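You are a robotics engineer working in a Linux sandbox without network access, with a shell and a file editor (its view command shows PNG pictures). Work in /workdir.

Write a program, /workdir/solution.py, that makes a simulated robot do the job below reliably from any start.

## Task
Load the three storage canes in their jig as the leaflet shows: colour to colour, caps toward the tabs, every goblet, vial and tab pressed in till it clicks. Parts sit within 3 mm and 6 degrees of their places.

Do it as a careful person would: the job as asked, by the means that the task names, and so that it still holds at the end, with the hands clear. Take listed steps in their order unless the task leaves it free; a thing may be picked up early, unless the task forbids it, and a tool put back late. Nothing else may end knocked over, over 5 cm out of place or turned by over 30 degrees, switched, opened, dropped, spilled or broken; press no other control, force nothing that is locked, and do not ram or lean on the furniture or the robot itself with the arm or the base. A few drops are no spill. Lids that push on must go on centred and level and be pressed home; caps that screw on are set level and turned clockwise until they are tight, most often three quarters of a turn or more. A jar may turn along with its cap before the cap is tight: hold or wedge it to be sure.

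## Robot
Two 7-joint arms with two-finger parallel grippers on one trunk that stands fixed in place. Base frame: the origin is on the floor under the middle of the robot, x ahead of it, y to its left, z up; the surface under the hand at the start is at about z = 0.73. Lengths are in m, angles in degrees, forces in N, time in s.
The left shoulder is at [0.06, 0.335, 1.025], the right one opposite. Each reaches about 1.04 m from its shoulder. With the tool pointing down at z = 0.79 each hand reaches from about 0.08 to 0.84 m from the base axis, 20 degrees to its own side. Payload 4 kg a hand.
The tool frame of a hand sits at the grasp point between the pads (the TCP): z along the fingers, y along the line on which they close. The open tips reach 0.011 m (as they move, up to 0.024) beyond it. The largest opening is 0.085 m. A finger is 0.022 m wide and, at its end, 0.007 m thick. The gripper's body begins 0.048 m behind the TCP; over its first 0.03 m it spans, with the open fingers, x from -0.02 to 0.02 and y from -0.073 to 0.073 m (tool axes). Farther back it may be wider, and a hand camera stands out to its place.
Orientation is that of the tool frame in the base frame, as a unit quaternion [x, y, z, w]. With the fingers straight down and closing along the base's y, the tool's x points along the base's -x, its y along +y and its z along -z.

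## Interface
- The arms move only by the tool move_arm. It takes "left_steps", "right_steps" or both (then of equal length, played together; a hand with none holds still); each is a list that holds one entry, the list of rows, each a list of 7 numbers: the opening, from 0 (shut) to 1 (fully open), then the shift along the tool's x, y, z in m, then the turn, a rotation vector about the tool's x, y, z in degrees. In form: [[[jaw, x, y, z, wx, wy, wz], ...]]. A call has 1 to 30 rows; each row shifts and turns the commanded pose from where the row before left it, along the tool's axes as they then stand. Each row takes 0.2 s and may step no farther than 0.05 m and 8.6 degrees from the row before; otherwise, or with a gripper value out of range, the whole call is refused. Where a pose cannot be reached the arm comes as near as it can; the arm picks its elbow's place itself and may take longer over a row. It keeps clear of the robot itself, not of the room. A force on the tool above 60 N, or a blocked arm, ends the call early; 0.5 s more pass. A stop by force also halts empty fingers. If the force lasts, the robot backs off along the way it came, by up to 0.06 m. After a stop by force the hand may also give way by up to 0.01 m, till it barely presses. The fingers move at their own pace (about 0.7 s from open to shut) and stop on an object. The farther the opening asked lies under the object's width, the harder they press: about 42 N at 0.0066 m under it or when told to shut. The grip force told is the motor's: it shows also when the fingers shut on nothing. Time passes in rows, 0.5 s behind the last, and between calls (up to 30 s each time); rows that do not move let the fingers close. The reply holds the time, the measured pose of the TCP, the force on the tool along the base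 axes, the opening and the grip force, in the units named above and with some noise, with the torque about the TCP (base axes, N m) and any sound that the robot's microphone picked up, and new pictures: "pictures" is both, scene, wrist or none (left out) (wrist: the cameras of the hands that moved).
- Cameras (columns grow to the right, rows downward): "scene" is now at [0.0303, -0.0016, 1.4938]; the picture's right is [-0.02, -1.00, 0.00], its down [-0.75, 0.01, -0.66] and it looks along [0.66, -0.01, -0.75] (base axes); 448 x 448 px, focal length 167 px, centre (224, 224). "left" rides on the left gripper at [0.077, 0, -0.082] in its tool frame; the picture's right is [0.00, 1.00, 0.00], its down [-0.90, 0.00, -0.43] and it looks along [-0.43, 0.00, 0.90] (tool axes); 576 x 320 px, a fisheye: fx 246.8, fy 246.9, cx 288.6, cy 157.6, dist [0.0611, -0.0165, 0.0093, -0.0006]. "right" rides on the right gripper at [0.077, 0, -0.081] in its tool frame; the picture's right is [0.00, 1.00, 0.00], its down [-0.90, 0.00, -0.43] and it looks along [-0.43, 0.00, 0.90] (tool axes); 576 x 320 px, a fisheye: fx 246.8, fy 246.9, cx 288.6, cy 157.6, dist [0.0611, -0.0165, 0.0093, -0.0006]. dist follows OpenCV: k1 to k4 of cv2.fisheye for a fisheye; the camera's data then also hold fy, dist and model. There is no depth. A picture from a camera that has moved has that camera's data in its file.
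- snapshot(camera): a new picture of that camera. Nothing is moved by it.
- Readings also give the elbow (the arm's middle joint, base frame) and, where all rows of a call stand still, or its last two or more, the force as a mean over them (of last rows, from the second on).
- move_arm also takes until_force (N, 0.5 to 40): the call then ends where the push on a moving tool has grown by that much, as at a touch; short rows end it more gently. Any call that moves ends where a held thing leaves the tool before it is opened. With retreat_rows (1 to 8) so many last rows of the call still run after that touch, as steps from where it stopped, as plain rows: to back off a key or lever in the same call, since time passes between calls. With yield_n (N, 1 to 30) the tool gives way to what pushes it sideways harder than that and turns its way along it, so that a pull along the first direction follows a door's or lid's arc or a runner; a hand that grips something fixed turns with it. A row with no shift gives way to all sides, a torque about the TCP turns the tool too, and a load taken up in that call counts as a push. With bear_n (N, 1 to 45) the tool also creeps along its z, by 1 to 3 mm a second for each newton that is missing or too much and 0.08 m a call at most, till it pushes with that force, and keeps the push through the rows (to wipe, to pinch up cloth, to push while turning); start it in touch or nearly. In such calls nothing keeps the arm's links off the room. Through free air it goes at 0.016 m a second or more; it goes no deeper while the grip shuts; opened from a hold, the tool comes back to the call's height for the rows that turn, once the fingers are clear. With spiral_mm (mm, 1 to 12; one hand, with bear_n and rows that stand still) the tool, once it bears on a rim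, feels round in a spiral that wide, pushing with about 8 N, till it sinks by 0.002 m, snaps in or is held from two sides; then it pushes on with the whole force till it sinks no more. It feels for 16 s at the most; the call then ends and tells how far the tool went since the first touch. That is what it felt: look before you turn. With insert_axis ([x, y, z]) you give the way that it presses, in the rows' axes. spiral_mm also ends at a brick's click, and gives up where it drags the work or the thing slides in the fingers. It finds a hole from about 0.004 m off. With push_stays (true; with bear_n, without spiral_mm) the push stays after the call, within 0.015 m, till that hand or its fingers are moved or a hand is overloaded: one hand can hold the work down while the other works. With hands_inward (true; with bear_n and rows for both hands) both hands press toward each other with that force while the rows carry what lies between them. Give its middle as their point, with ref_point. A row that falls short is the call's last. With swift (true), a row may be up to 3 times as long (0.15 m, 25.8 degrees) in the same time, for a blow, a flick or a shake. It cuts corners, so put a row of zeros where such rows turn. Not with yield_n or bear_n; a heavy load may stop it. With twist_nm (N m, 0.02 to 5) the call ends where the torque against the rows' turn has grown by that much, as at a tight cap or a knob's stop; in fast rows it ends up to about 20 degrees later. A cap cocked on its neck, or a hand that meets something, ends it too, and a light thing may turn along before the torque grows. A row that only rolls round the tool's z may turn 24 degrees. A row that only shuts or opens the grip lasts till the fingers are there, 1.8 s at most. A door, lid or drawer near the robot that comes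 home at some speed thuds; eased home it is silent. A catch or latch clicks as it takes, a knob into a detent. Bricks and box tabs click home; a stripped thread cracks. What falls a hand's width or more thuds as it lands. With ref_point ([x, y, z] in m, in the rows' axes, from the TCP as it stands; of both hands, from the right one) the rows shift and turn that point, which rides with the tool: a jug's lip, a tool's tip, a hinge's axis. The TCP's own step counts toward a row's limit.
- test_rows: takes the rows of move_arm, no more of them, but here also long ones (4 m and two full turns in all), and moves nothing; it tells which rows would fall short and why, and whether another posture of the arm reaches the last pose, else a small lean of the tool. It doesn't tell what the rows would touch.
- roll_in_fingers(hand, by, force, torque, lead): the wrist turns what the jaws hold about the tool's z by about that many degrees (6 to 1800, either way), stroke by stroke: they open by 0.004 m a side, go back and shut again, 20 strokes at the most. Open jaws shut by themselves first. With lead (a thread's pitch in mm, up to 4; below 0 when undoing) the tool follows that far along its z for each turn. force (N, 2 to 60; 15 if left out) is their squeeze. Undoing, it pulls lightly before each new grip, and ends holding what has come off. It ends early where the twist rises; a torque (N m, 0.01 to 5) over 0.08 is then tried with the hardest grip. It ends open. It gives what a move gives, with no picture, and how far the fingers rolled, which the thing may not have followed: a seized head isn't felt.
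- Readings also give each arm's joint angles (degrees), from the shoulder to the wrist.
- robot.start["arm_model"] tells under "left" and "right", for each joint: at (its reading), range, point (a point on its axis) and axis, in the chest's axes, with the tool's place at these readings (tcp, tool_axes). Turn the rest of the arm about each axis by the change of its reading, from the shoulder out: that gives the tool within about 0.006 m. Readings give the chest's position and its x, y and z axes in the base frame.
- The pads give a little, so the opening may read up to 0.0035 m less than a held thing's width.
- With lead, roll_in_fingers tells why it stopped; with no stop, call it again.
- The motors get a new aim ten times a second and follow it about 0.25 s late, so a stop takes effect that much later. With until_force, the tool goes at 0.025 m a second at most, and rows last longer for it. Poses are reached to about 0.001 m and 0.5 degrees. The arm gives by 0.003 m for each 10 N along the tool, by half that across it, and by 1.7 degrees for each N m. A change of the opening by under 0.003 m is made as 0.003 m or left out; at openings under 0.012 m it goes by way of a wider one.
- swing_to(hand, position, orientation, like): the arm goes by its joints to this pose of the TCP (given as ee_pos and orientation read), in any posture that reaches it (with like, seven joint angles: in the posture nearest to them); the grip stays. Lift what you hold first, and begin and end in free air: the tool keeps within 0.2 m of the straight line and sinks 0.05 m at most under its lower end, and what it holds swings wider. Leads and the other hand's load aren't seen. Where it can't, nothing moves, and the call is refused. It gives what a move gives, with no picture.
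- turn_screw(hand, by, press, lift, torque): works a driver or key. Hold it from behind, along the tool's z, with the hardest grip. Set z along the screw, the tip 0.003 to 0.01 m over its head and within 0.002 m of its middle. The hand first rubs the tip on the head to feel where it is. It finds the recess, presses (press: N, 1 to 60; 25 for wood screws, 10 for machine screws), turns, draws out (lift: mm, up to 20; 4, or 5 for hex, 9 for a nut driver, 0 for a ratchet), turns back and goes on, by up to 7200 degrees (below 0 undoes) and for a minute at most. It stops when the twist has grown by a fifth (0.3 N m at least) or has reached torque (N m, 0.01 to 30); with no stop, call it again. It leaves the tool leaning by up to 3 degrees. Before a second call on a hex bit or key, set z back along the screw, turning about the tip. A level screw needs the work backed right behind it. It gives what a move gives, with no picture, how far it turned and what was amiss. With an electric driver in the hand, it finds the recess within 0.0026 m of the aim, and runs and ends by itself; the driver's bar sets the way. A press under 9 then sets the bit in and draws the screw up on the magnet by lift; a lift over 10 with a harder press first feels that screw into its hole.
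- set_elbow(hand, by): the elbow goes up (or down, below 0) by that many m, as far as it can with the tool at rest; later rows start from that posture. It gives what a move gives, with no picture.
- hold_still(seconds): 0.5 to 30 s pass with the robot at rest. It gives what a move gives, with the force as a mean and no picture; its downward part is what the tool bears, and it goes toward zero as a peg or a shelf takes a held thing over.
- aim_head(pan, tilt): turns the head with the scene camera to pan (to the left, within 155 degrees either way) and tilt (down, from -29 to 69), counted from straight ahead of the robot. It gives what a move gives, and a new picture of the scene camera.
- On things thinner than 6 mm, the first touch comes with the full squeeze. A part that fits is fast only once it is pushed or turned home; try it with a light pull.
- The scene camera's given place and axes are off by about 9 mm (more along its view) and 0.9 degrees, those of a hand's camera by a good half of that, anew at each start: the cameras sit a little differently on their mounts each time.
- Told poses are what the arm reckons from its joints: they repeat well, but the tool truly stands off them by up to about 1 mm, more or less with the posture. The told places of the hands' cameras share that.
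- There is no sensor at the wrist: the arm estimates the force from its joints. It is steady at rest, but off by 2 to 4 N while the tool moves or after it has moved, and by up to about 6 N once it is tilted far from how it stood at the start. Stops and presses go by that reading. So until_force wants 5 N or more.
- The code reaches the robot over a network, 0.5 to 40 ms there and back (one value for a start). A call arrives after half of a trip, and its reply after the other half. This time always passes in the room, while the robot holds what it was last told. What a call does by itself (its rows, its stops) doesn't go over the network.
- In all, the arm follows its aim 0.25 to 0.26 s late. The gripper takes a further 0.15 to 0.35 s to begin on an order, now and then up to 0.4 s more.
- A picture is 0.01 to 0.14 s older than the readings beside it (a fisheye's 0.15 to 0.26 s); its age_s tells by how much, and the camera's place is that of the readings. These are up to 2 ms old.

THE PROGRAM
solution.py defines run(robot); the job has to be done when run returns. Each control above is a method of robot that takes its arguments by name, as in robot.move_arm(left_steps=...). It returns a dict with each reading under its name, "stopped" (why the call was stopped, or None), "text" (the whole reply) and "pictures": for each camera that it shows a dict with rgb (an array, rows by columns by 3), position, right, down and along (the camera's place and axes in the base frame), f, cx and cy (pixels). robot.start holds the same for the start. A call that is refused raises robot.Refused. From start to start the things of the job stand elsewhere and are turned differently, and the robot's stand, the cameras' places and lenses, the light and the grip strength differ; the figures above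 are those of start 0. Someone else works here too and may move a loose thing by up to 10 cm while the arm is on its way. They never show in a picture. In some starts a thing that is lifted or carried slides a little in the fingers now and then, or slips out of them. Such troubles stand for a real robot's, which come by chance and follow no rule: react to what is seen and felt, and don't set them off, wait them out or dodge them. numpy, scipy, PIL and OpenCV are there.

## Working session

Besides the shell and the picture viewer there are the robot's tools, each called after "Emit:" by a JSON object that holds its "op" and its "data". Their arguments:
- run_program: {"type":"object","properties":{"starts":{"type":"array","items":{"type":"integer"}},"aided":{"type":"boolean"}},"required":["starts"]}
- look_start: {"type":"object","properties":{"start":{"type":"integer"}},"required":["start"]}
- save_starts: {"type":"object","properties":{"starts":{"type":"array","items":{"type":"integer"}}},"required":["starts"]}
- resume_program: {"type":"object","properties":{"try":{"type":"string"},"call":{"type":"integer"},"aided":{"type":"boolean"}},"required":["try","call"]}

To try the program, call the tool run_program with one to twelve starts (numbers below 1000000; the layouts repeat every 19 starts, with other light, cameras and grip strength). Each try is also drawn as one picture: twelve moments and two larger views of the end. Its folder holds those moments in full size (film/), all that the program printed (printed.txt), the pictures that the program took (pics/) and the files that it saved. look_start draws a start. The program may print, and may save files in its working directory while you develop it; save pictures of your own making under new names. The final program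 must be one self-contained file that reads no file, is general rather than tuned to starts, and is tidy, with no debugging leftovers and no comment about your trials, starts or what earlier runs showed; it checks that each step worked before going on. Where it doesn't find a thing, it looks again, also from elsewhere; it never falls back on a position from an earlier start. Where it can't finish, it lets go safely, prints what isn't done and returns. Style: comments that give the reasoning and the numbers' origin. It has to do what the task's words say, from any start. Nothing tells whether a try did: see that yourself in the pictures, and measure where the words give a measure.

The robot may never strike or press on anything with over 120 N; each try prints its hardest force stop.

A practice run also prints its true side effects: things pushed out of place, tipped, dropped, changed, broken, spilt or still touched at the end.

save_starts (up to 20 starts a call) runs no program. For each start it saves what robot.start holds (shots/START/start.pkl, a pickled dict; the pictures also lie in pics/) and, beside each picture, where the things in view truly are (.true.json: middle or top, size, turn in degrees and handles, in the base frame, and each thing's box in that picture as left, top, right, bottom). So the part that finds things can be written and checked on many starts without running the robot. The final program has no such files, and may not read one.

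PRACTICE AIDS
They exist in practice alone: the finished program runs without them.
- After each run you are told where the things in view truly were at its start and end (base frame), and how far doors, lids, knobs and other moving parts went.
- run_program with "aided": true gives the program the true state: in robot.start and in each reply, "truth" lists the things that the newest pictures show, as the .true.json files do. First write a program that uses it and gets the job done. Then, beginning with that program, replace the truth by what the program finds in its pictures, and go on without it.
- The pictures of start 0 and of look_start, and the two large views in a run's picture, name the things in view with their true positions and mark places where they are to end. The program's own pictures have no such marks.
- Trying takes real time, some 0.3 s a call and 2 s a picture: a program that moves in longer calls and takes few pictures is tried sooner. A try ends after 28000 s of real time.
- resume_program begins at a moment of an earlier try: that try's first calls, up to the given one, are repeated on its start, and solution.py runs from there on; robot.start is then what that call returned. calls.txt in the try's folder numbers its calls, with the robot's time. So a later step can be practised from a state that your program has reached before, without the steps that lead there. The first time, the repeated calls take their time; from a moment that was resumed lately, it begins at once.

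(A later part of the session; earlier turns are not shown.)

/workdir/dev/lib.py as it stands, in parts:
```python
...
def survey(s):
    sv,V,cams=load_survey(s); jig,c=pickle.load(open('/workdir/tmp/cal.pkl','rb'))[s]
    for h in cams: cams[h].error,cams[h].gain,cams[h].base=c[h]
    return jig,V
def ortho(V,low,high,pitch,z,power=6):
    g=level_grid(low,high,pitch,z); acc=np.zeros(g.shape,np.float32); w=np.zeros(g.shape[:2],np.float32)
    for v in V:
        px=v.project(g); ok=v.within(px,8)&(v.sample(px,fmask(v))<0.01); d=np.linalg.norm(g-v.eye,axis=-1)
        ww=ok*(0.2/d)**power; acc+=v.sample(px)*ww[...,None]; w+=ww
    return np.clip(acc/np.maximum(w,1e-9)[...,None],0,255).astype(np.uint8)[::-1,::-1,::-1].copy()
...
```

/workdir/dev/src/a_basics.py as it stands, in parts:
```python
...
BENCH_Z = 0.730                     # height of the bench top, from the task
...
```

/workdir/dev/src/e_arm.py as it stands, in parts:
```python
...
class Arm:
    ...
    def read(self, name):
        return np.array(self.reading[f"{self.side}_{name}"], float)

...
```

```bash
cd /workdir && for f in dev/lib.py dev/hooks.py dev/mk.sh dev/t_plan.py dev/t_find.py dev/t_cal.py dev/par.sh dev/sub.py dev/e7.py dev/e6.py dev/fake.py; do echo "=== $f"; cat $f; done
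```

```text
=== dev/lib.py
import glob,sys,pickle,time
for f in sorted(glob.glob('/workdir/dev/src/*.py')): exec(compile(open(f).read(),f,'exec'))
np.set_printoptions(precision=4, suppress=True, linewidth=200)
def toolpose(rd,h): return pose(rd[h+'_ee_pos'],Rotation.from_quat(rd[h+'_orientation']).as_matrix())
def load_old(run):
    S=pickle.load(open(f'/workdir/runs/{run}/shots.pkl','rb')); cams={}
    for s in S:
        h=s['hand']
        if h not in cams: cams[h]=Camera(s['pic'],toolpose(s['read'],h))
    return [View(s['pic'],cams[s['hand']],s['read'][s['hand']+'_width']) for s in S],cams
def draw(view,items,sc=2,crop=None,gain=1.0,reach=3):
    im=cv2.resize(np.clip(view.rgb*gain,0,255).astype(np.uint8)[:,:,::-1],None,fx=sc,fy=sc,interpolation=cv2.INTER_CUBIC)
    for k,(sh,fr) in enumerate(items):
        P,px,n,c=outline(view,sh,fr,[it for j,it in enumerate(items) if j!=k])
        if not len(P): continue
        m,f=find_edges(view,px,n,c,reach)
        for p,nn,mm,ff in zip(px,n,m,f):
            q=((p+0.5)*sc-0.5).round().astype(int); cv2.circle(im,tuple(int(v) for v in q),1 if sc>3 else 0,(0,255,255) if ff and abs(mm)<0.8 else (255,0,255),-1)
    if crop is not None:
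        u,v=(view.project(np.array(crop[0]))*sc); im=cv2.getRectSubPix(im,(crop[1],crop[2]),(float(int(u)),float(int(v))))
    return im
def mont(ims,cols,name='/workdir/tmp/m.png'):
    ims=list(ims)
    while len(ims)%cols: ims.append(ims[0]*0)
    cv2.imwrite(name,np.vstack([np.hstack(ims[k:k+cols]) for k in range(0,len(ims),cols)]))
def ps(T): return '%s ypr %s'%(np.round(T[:3,3]*1000,1),np.round(Rotation.from_matrix(T[:3,:3]).as_euler('ZYX',degrees=True),2))
def es(T): return '%s rot %s'%(np.round(T[:3,3]*1000,2),np.round(Rotation.from_matrix(T[:3,:3]).as_rotvec(degrees=True),2))
sys.path.insert(0,'/workdir/dev'); from truth import truth
def start_views(s):
    st=pickle.load(open(f'/workdir/shots/{s}/start.pkl','rb'))
    return [View(st['pictures'][h],Camera(st['pictures'][h],toolpose(st,h)),0.085) for h in ('left','right')]
def rundir(s): return glob.glob(f'/workdir/runs/009_start{s}') [0] if s<2 else (f'/workdir/runs/010_start{s}' if s<=10 else f'/workdir/runs/011_start{s}')
def load_survey(s):
    S=pickle.load(open(rundir(s)+'/shots.pkl','rb')); sv=start_views(s); cams={'left':sv[0].camera,'right':sv[1].camera}
    V=[View(x['pic'],cams[x['hand']],x['read'][x['hand']+'_width']) for x in S]
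    for v,x in zip(V,S): v.hand=x['hand']; v.name=x['name']
    sv[0].hand='left'; sv[1].hand='right'
    return sv,V,cams
def survey(s):
    sv,V,cams=load_survey(s); jig,c=pickle.load(open('/workdir/tmp/cal.pkl','rb'))[s]
    for h in cams: cams[h].error,cams[h].gain,cams[h].base=c[h]
    return jig,V
def ortho(V,low,high,pitch,z,power=6):
    g=level_grid(low,high,pitch,z); acc=np.zeros(g.shape,np.float32); w=np.zeros(g.shape[:2],np.float32)
    for v in V:
        px=v.project(g); ok=v.within(px,8)&(v.sample(px,fmask(v))<0.01); d=np.linalg.norm(g-v.eye,axis=-1)
        ww=ok*(0.2/d)**power; acc+=v.sample(px)*ww[...,None]; w+=ww
    return np.clip(acc/np.maximum(w,1e-9)[...,None],0,255).astype(np.uint8)[::-1,::-1,::-1].copy()
def fmask(v):
    if not hasattr(v,'fm'):
        px=np.stack(np.meshgrid(np.arange(0,576,4),np.arange(0,320,4)),-1)+1.5
        m=(cast([v.fingers],v.eye,v.rays(px).reshape(-1,3))[1]>=0).reshape(px.shape[:2]).astype(np.float32)
        v.fm=cv2.resize(cv2.dilate(m,np.ones((5,5))),(576,320))
    return v.fm
def parts(s): return [Part(*p) for p in pickle.load(open(f'/workdir/tmp/parts{s}.pkl','rb'))]
def trays(s): return [(TRAYS[k],f) for k,f in pickle.load(open(f'/workdir/tmp/trays{s}.pkl','rb'))]
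def jig_of(s): return pickle.load(open('/workdir/tmp/cal.pkl','rb'))[s][0]
=== dev/hooks.py


# ================= development hooks
import builtins, pickle, time
np.set_printoptions(precision=4, suppress=True, linewidth=200)
LOG = open('log.txt', 'w')
def log(*a): builtins.print(*a, file=LOG, flush=True)
def ps(T): return '%s ypr %s' % (np.round(T[:3, 3] * 1000, 1), np.round(Rotation.from_matrix(T[:3, :3]).as_euler('ZYX', degrees=True), 1))
def es(T): return '%s rot %s' % (np.round(T[:3, 3] * 1000, 2), np.round(Rotation.from_matrix(T[:3, :3]).as_rotvec(degrees=True), 2))
SHOTS = []
class Spy:
    def __init__(s, robot): s.r = robot; s.start = robot.start; s.Refused = robot.Refused; s.last = robot.start; s.n = 0; s.truth = None
    def __getattr__(s, name):
        f = getattr(s.r, name)
        def g(**k):
            r = f(**k); s.n += 1
            if r.get('truth') is not None: s.truth = r['truth']['things'] if isinstance(r['truth'], dict) else r['truth']
            if name == 'snapshot':
                h = k['camera']; SHOTS.append(dict(name='', hand=h, pic=r['pictures'][h], read={a: b for a, b in s.last.items() if a not in ('pictures', 'arm_model', 'truth')}, truth=s.truth, call=s.n))
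                log('   #%d snap %d' % (s.n, len(SHOTS) - 1))
            else:
                s.last = r
                h = k.get('hand') or ('left' if 'left_steps' in k else 'right')
                extra = [l[:170] for l in r['text'].split('\n') if l and not l.startswith(('left_', 'right_', 'chest', 'head', 'clock', 'left joints', 'right joints', 'truth'))]
                log('   #%d %s %s t%.0f' % (s.n, name[:5], h[0], r['clock']), np.round(np.array(r[h + '_ee_pos']) * 1000, 1), 'F', r.get(h + '_mean force') or r[h + '_force'], 'w', r[h + '_width'], {a: b for a, b in k.items() if a in ('until_force', 'bear_n', 'spiral_mm', 'yield_n')} or '', extra or '')
            return r
        return g
def save_shots(): pickle.dump(SHOTS, open('shots.pkl', 'wb'))
=== dev/mk.sh
#!/bin/bash
# usage: mk.sh extra files...  -> solution.py with development hooks
cd /workdir; cat dev/src/*.py dev/hooks.py "$@" > solution.py; python3 -m pyflakes solution.py 2>/dev/null | grep -v "imported but\|redefinition\|never used" ; python3 -c "compile(open('/workdir/solution.py').read(),'s','exec')"
=== dev/t_plan.py
exec(open('/workdir/dev/lib.py').read())
PL={'goblet':(-88,8.2),'vial':(-11,8.2),'tab':(131,10.5)}
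for s in map(int,sys.argv[1:]):
    jig=jig_of(s); o=pose(jig[:3,3]); P=parts(s); room=Room(jig); out=[]; t0=time.time()
    for p in P:
        if p.kind=='tab':   # lay it as the truth has it
            p.frame=laid((*p.frame[:2,3],0.736),heading(p.frame[:3,np.argmin(np.abs(p.frame[2,:3]))]))@turn(Y,90)
    for p in P:
        t=time.time()
        rail=jig@pose((0,RAIL_Y[p.colour]*MM,RAIL_TOP*MM))
        scene=[(FURNITURE,o),(BENCH,o),(ODDMENTS,o),(JIG,jig)]+trays(s)+[q.item for q in P if q is not p]
        loc=apply(inverse(jig)@p.frame,p.shape.skin); onjig=p.kind!='cane' and ((np.abs(loc[:,0])<0.165)&(np.abs(loc[:,1])<0.07)).any()
        seat=rail if p.kind=='cane' else rail@pose((PL[p.kind][0]*MM,0,PL[p.kind][1]*MM))
        if onjig: seat=None
        else:
            scene=[it for it in scene if not (it[0] in SHAPES.values() and np.abs(apply(inverse(jig),it[1][:3,3])[1])<0.085 and np.abs(apply(inverse(jig),it[1][:3,3])[0])<0.2)]
            if p.kind!='cane': scene.append((SHAPES['cane',p.colour],rail))
        b=Planner(room,scene,p,('right','left')).best(seat,free_spots(o[:3,3],scene,p))
        tag=COLOUR_NAME[p.colour][0]+p.kind[0]+('*' if onjig else '')
        if b is None: out.append(tag+':NONE')
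        else:
            sl=angle_between(b.grasp.tool[:3,2],-Z)
            out.append('%s:%s%s%.1f'%(tag,b.side[0].upper(),'s' if b.seated else 'b',b.cost)+('/%d°'%sl if sl>4 else '')+('/w%d'%(b.grasp.width*1000) if p.kind=='cane' or b.grasp.width>0.02 else '')+('/%.0fs'%(time.time()-t) if time.time()-t>5 else ''))
    print(s,'%.0fs'%(time.time()-t0),' '.join(out),flush=True)
=== dev/t_find.py
exec(open('/workdir/dev/lib.py').read())
NAME={'cane':'storage cane','goblet':'straw goblet','vial':'practice vial','tab':'cane tab'}
wanted={(k,c):3 if k=='vial' else 1 for k in NAME for c in COLOURS}
res={}
for s in map(int,sys.argv[1:]):
    jig,V=survey(s); t=time.time(); o=pose(jig[:3,3]); DEBUG.clear()
    scene=[(FURNITURE,o),(BENCH,o),(ODDMENTS,o),(JIG,jig)]
    F=find_parts(V,jig[:2,3]+BENCH_LOW,jig[:2,3]+BENCH_HIGH,scene,wanted)
    t1=time.time(); TR=find_trays(V,jig[:2,3]+BENCH_LOW,jig[:2,3]+BENCH_HIGH,scene+[p.item for p in F]); pickle.dump([(TRAYS.index(a),b) for a,b in TR],open(f'/workdir/tmp/trays{s}.pkl','wb'))
    T=truth(s); out=[]; qs={}
    for p in F:
        c=p.frame[:3,3]+(p.frame[:3,2]*0.0064 if p.kind=='cane' else 0)
        cand=[x for x in T if x['name']==COLOUR_NAME[p.colour]+' '+NAME[p.kind]]
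        d=[np.linalg.norm(c-x['centre']) for x in cand]; qs.setdefault(p.kind,[]).append(p.quality)
        if not d or min(d)>0.02:
            out.append('[%s? %s q%.2f]'%(p,np.round(c*1000).astype(int),p.quality)); continue
        x=cand[int(np.argmin(d))]; dy=(heading(p.frame[:3,0])-x['yaw']+180)%360-180
        if p.kind=='tab': dy=(heading(p.frame[:3,2])-x['yaw'])%360-180
        if min(d)>0.003 or abs(dy)>5 or (p.kind=='tab' and abs(p.frame[2,0])<0.99) or p.quality<0.45: out.append('%s d%s yaw%.0f q%.2f;'%(p,np.round((c-x['centre'])*1000).astype(int),dy,p.quality))
    print(s,len(F),'%.0f+%.0fs'%(t1-t,time.time()-t1),' '.join('%s%.2f'%(k[0],min(q)) for k,q in qs.items()),'| trays',np.round(DEBUG,2),'|',' '.join(out),flush=True)
    pickle.dump([(p.kind,p.colour,p.frame) for p in F],open(f'/workdir/tmp/parts{s}.pkl','wb'))
=== dev/t_cal.py
exec(open('/workdir/dev/lib.py').read())
out={}
for s in range(19):
    t=time.time(); sv,V,cams=load_survey(s)
    j0=find_jig(sv)
    jig=calibrate(cams['right'],j0,[v for v in V if v.name=='cal' and v.hand=='right'])
    j2=calibrate(cams['left'],jig,[v for v in V if v.name=='cal' and v.hand=='left'])
    cams['left'].base=jig@inverse(j2)
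    out[s]=(jig,{h:(c.error,c.gain,c.base) for h,c in cams.items()})
pickle.dump(out,open('/workdir/tmp/cal.pkl','wb'))
=== dev/par.sh
#!/bin/bash
# usage: par.sh script.py  -> all 19 layouts on two cores
export OMP_NUM_THREADS=1 OPENBLAS_NUM_THREADS=1; cd /workdir
python3 $1 0 1 2 3 4 5 6 7 8 9 > tmp/a.txt 2>&1 & python3 $1 10 11 12 13 14 15 16 17 18 > tmp/b.txt 2>&1; wait; cat tmp/a.txt tmp/b.txt
=== dev/sub.py
def sub(p,a,b):
    p='/workdir/dev/'+p; s=open(p).read(); assert s.count(a)==1,(p,s.count(a),a); open(p,'w').write(s.replace(a,b))
=== dev/e7.py
def run(robot):
    try: run2(Spy(robot))
    finally: save_shots()
def run2(robot):
    job=Job(robot)
    job.jig=find_jig([View(robot.start['pictures'][h],a.camera,0.085) for h,a in job.arms.items()]); job.room=Room(job.jig)
    def tag(n,vs):
        for s in SHOTS[len(SHOTS)-len(vs):]: s['name']=n
        log(n,len(vs)); return vs
    vs=tag('cal',job.look_at('left',[(0,0.02,90),(0,0.15,90),(0,0.08,180),(0,0.12,-90)],0.22))
    jig,q=calibrate(job.arms['left'].camera,job.jig,vs); log('left',ps(jig),q,es(job.arms['left'].camera.error))
    tag('sur',job.look_at('left',[(0.14,0.2,-90),(0.2,0.34,-90),(0.14,0.48,-90),(-0.16,0.48,-90),(-0.16,0.34,-90),(-0.16,0.2,-90)],0.27))
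    vs=tag('cal',job.look_at('right',[(0,-0.02,90),(0,0.12,90),(0,0,180),(0,0.02,-90),(0,-0.12,-90)],0.22))
    jig,q=calibrate(job.arms['right'].camera,job.jig,vs); log('right',ps(jig),q,es(job.arms['right'].camera.error))
    tag('sur',job.look_at('right',[(0.13,0.06,-90),(0.13,-0.08,-90),(0.14,-0.22,-90),(0.2,-0.35,-90),(-0.16,-0.35,-90),(-0.16,-0.22,-90),(-0.16,-0.08,-90),(-0.16,0.06,-90)],0.27))
=== dev/e6.py
def run(robot):
    try: run2(Spy(robot))
    finally: save_shots()
def run2(robot):
    st=robot.start; st['pictures']={h:robot.snapshot(camera=h)['pictures'][h] for h in ('left','right')}
    R=Arm(robot,'right'); R.camera.error=ERR0; jig=JIG0; R.jaw=0.028
    def sw(a,T,s=15): a.swing(T,joints_for(a.side,T,s))
    def true(name,near=None):
        v=R.look(); p=R.tool[:3,3] if near is None else near
        c=sorted([t for t in robot.truth if name in t['name']],key=lambda t:np.linalg.norm(np.array(t['centre'])-p))
        if c: log('TRUE',c[0]['name'],c[0]['centre'],c[0]['yaw'],c[0]['tilt'])
        return (c[0] if c else None),v
    cane=jig@pose((0,0,RAIL_TOP*MM)); col=BLUE
    def push(lim=40,d=0.001):
        for k in range(40):
            R.move_by((0,0,-d),rest=2)
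            if R.force[2]>lim or R.clicked: break
    def hold(sh,G,name,sig):
        t,v=true(name); held,q=fit(sh,v.tool@inverse(G),[v],sig); log('held',es(inverse(v.tool@inverse(G))@held),q); return inverse(held)@v.tool
    def tube_(name,p,yaw,kind,s,off,roll):
        sh=SHAPES[kind,col]
        fr=laid(p,yaw)@turn(X,roll); G=pose((off,0,0.0242-0.004))@DOWN
        sw(R,shifted(fr@G,(0,0,0.1)),0 if roll else 15)
        R.set_jaw(0.028); R.move(fr@G@pose((0,0,-0.03)),rest=2); t,v=true(name,fr[:3,3]); fr,q=fit(sh,fr,[v],spread((2,2,.3),(.01,.5,3))); log('part',ps(fr),q)
        R.move(fr@G,step=0.004,until_force=8); R.set_jaw(0); R.move_by((0,0,0.1))
        goal=cane@pose((s,0,0.0082)); sw(R,shifted(goal@G,(0,0,0.1))); R.move(shifted(goal@G,(0,0,0.016)),rest=2)
        G=hold(sh,G,name,spread((2,.3,1),(.01,2,1)))
        log('goal tcp',ps(goal@G))
        R.move(shifted(goal@G,(0,0,0.004)),step=0.004,rest=2)
        push()
        R.set_jaw(0.024); R.move_by((0,0,0.04),rest=2); true(name); R.move_by((0,0,0.08))
    tube_('blue practice',(0.564,0.25,0.748),-4,'vial',0.093,0.007,18)
    tube_('blue straw',(0.406,-0.311,0.736),40,'goblet',-0.088,0,0)
    # tab
    sh=SHAPES['tab',col]; name='blue cane tab'
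    def lying(p,label_yaw): return laid(p,label_yaw)@turn(Y,90)      # z = label, x = down
    fr=lying((0.46,-0.405,0.736),82)
    G=turn(Y,-90)@pose((0,0,0.0242-0.004))@turn(Z,180)@DOWN
    sw(R,shifted(fr@G,(0,0,0.1)),25); R.set_jaw(0.032); R.move(shifted(fr@G,(0,0,0.03)),rest=2); t,v=true(name)
    fr,q=fit(sh,fr,[v],spread((.3,2,2),(5,.5,.5))); log('part',ps(fr),q)
    R.move(fr@G,step=0.004,until_force=8); R.set_jaw(0); R.move_by((0,0,0.1))
    fr=lying((0.42,-0.05,0.736),-100)
    sw(R,shifted(fr@G,(0,0,0.1))); R.move(shifted(fr@G,(0,0,0.01))); R.move(shifted(fr@G,(0,0,-0.002)),step=0.003,until_force=6); R.set_jaw(0.032)
    R.move_by((0,0,0.04),rest=2); t,v=true(name); fr,q=fit(sh,fr,[v],spread((.3,2,2),(5,.5,.5))); log('part',ps(fr),q)
    # hand on the label side, 50 degrees from upright, camera up
    G=turn(Y,-40)@pose((-0.0055,0,0.0242-0.0015))@DOWN
    log('tilt pose',ps(fr@G),(fr@G)[:3,0])
    R.move_by((0,0,0.06)); sw(R,shifted(fr@G,(0,0,0.1))); R.move(shifted(fr@G,(0,0,0.03)),rest=2); true(name)
    R.move(fr@G,step=0.004,until_force=8); R.set_jaw(0); R.move_by((0,0,0.03),rest=2)
    G=hold(sh,G,name,spread((2,.3,2),(1,3,1)))
    up=fr@turn(Y,-75); low=apply(up,sh.corners)[:,2].min(); up=shifted(up,(0,0,BENCH_Z-low))
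    R.move(shifted(up@G,(0,0,0.03)),rest=2); true(name); R.move(shifted(up@G,(0,0,0.005))); R.move(shifted(up@G,(0,0,-0.002)),step=0.002,until_force=6)
    R.set_jaw(0.032); R.move_by((0,0,0.03),rest=2); t,v=true(name)
    fr=pose((*up[:2,3],BENCH_Z+0.0085),(fr@turn(Y,-90))[:3,:3])
    G=pose((-0.004,0,0.0242-0.002))@DOWN
    R.move(shifted(fr@G,(0,0,0.03)),rest=2); t,v=true(name); fr,q=fit(sh,fr,[v],spread((3,2,.3),(.5,.5,5))); log('part',ps(fr),q)
    R.move(shifted(fr@G,(0,0,0.02))); R.move(fr@G,step=0.004,until_force=8); R.set_jaw(0); R.move_by((0,0,0.1))
    goal=cane@pose((0.1312,0,0.0105))
    sw(R,shifted(goal@G,(0,0,0.1))); R.move(shifted(goal@G,(0,0,0.022)),rest=2); G=hold(sh,G,name,spread((2,.3,1),(1,2,1)))
    log('goal tcp',ps(goal@G))
    R.move(shifted(goal@G,(0,0,0.012)),step=0.004,rest=2); true(name)
    push(30)
    true(name); R.set_jaw(0.028); R.move_by((0,0,0.05),rest=2); true(name)
=== dev/fake.py
VERB=False
# kinematic stand-in for the robot, to check reach and routes offline
class Fake:
    class Refused(Exception): pass
    def __init__(s,n):
        s.start=pickle.load(open(f'/workdir/shots/{n}/start.pkl','rb')); s.r=dict(s.start); s.t=0; s.n=0
    def set(s,h,T,j):
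        s.r=dict(s.r); s.r[h+'_ee_pos']=T[:3,3]; s.r[h+'_orientation']=Rotation.from_matrix(T[:3,:3]).as_quat(); s.r[h+'_joint angles']=j; s.r['clock']=s.t; s.n+=1; return s.r
    def swing_to(s,hand,position,orientation,like):
        s.t+=np.abs(np.array(like)-s.r[hand+'_joint angles']).max()/20+1
        if VERB: print('   swing',hand,np.round(position,3),np.round(like))
        return s.set(hand,pose(position,Rotation.from_quat(orientation).as_matrix()),like)
    def move_arm(s,**k): s.t+=1; return s.r
    def snapshot(s,camera): return s.start
```

View /workdir/start0/pics/000_scene.png

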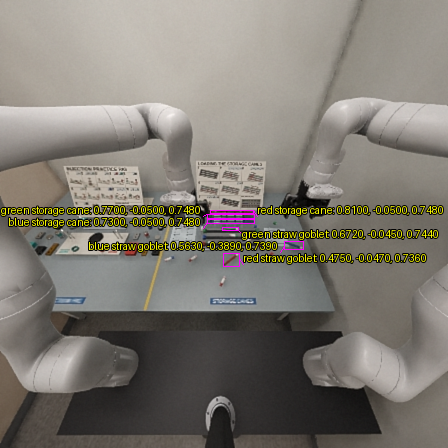

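```bash
cd /workdir && export OMP_NUM_THREADS=1 OPENBLAS_NUM_THREADS=1 && cat > dev/t_ortho.py <<'EOF'
exec(open('/workdir/dev/lib.py').read())
for s in map(int,sys.argv[1:]):
    jig,V=survey(s)
    im=ortho(V,jig[:2,3]+(-0.30,-0.46),jig[:2,3]+(0.30,0.50),0.001,BENCH_Z+0.008)
    cv2.putText(im,str(s),(10,30),0,1,(0,0,255),2)
    cv2.imwrite(f'/workdir/tmp/o{s}.png',im)
EOF
time dev/par.sh dev/t_ortho.py; python3 - <<'EOF'
import cv2,numpy as np
for name,ss in (('A',[0,2,12,18]),):
    ims=[cv2.imread(f'/workdir/tmp/o{s}.png') for s in ss]
    cv2.imwrite(f'/workdir/tmp/m.png',np.vstack([np.hstack(ims[:2]),np.hstack(ims[2:])]))
EOF
```

```text
real	0m32.674s
user	0m56.108s
sys	0m2.570s
Traceback (most recent call last):
  File "<stdin>", line 4, in <module>
ValueError: all the input array dimensions except for the concatenation axis must match exactly, but along dimension 0, the array at index 0 has size 601 and the array at index 1 has size 600
```

View /workdir/tmp/m.png

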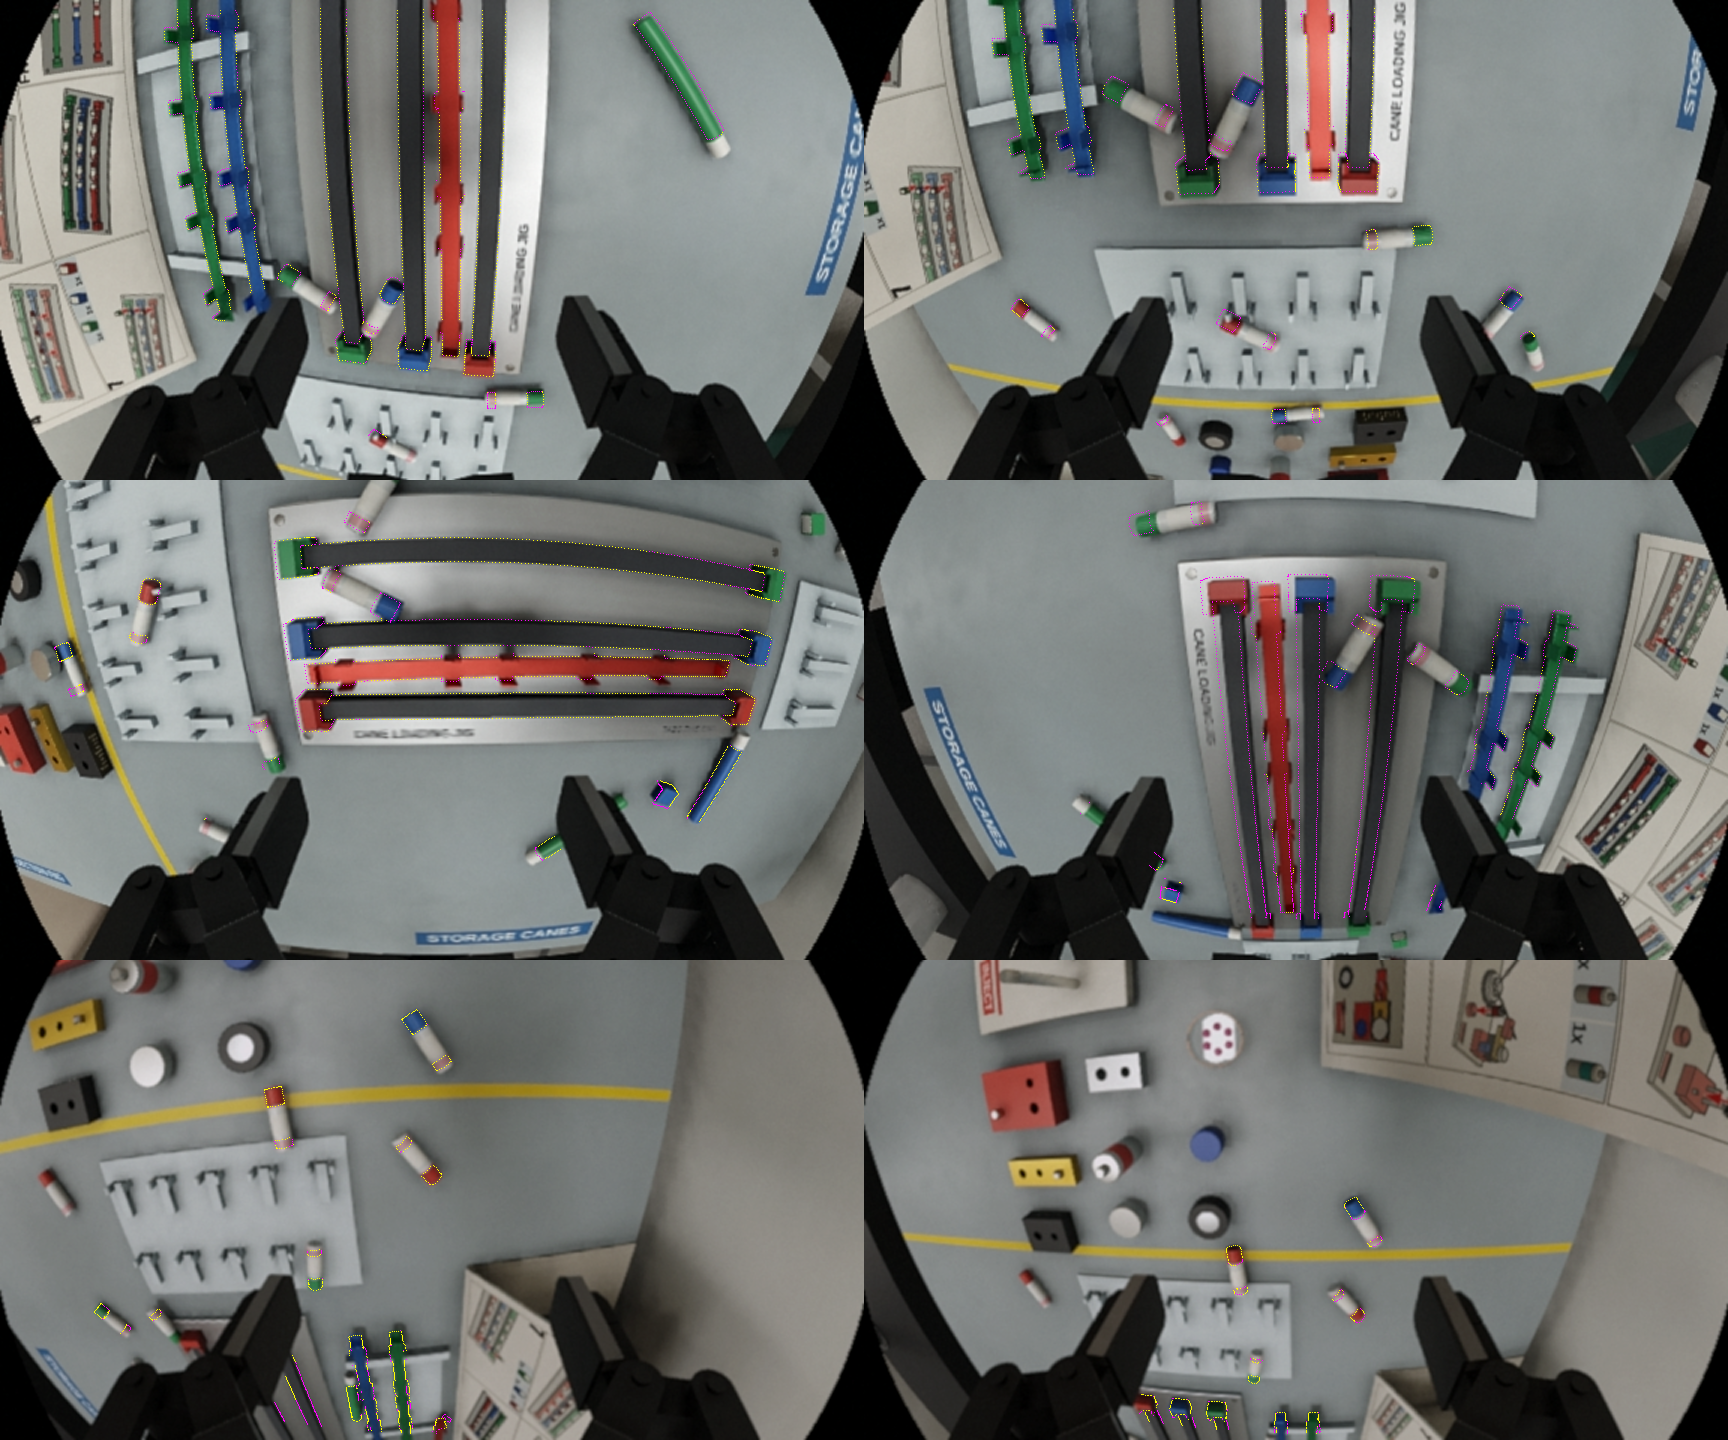

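```bash
cd /workdir && cat > dev/om.py <<'EOF'
import cv2,numpy as np,sys
ss=list(map(int,sys.argv[1:]))
ims=[cv2.imread(f'/workdir/tmp/o{s}.png')[:600,:950] for s in ss]
while len(ims)%2: ims.append(ims[0]*0)
cv2.imwrite(f'/workdir/tmp/m.png',np.vstack([np.hstack(ims[k:k+2]) for k in range(0,len(ims),2)]))
EOF
python3 dev/om.py 0 2 12 18
```

```text
(no output)
```

View /workdir/tmp/m.png

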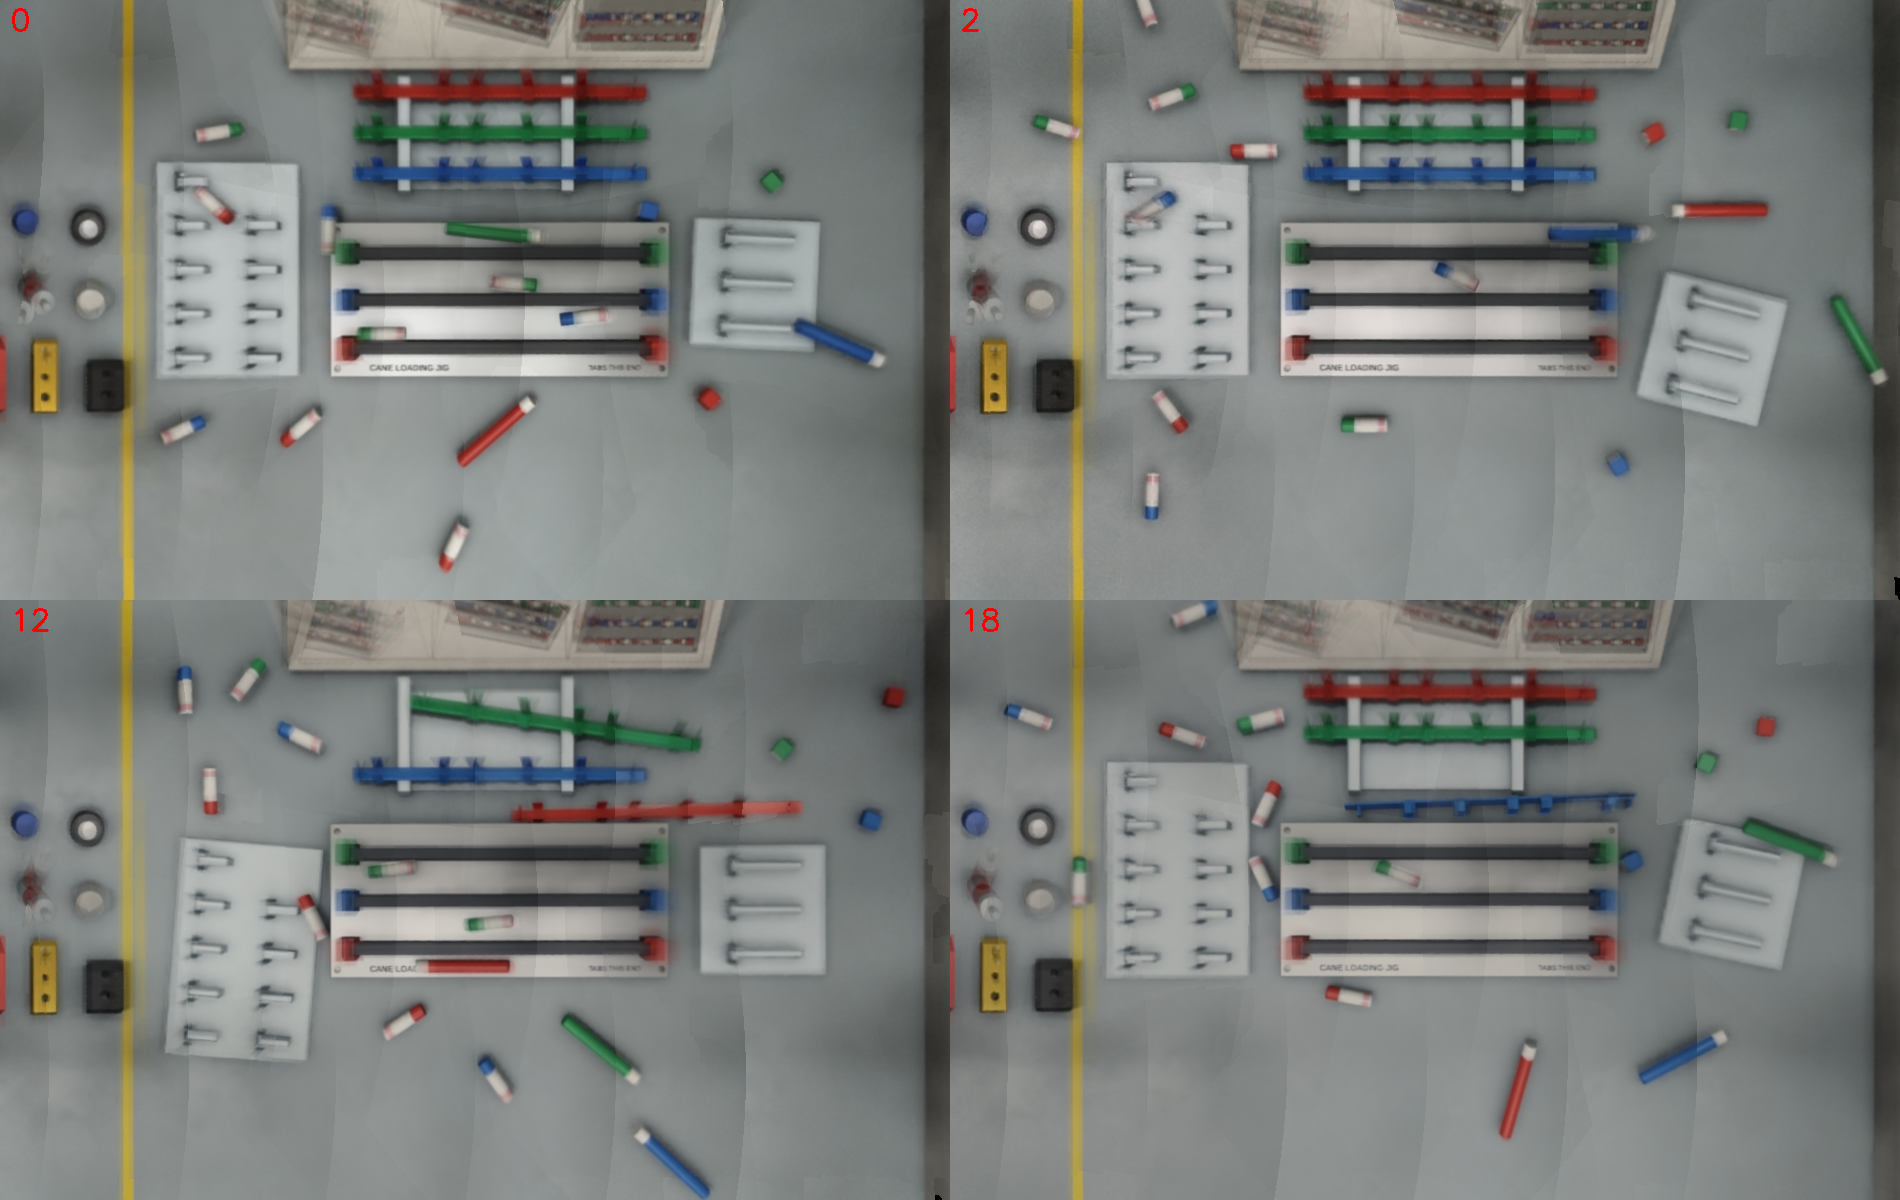

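```bash
cd /workdir && cat > dev/om.py <<'EOF'
import cv2,numpy as np,sys
ss=list(map(int,sys.argv[1:]))
ims=[cv2.resize(cv2.imread(f'/workdir/tmp/o{s}.png')[:520,:930],None,fx=0.72,fy=0.72,interpolation=cv2.INTER_AREA) for s in ss]
while len(ims)%3: ims.append(ims[0]*0)
cv2.imwrite(f'/workdir/tmp/m.png',np.vstack([np.hstack(ims[k:k+3]) for k in range(0,len(ims),3)]))
EOF
python3 dev/om.py 1 3 4 5 6 7 8 9 10 11 13 14 15 16 17
```

```text
(no output)
```

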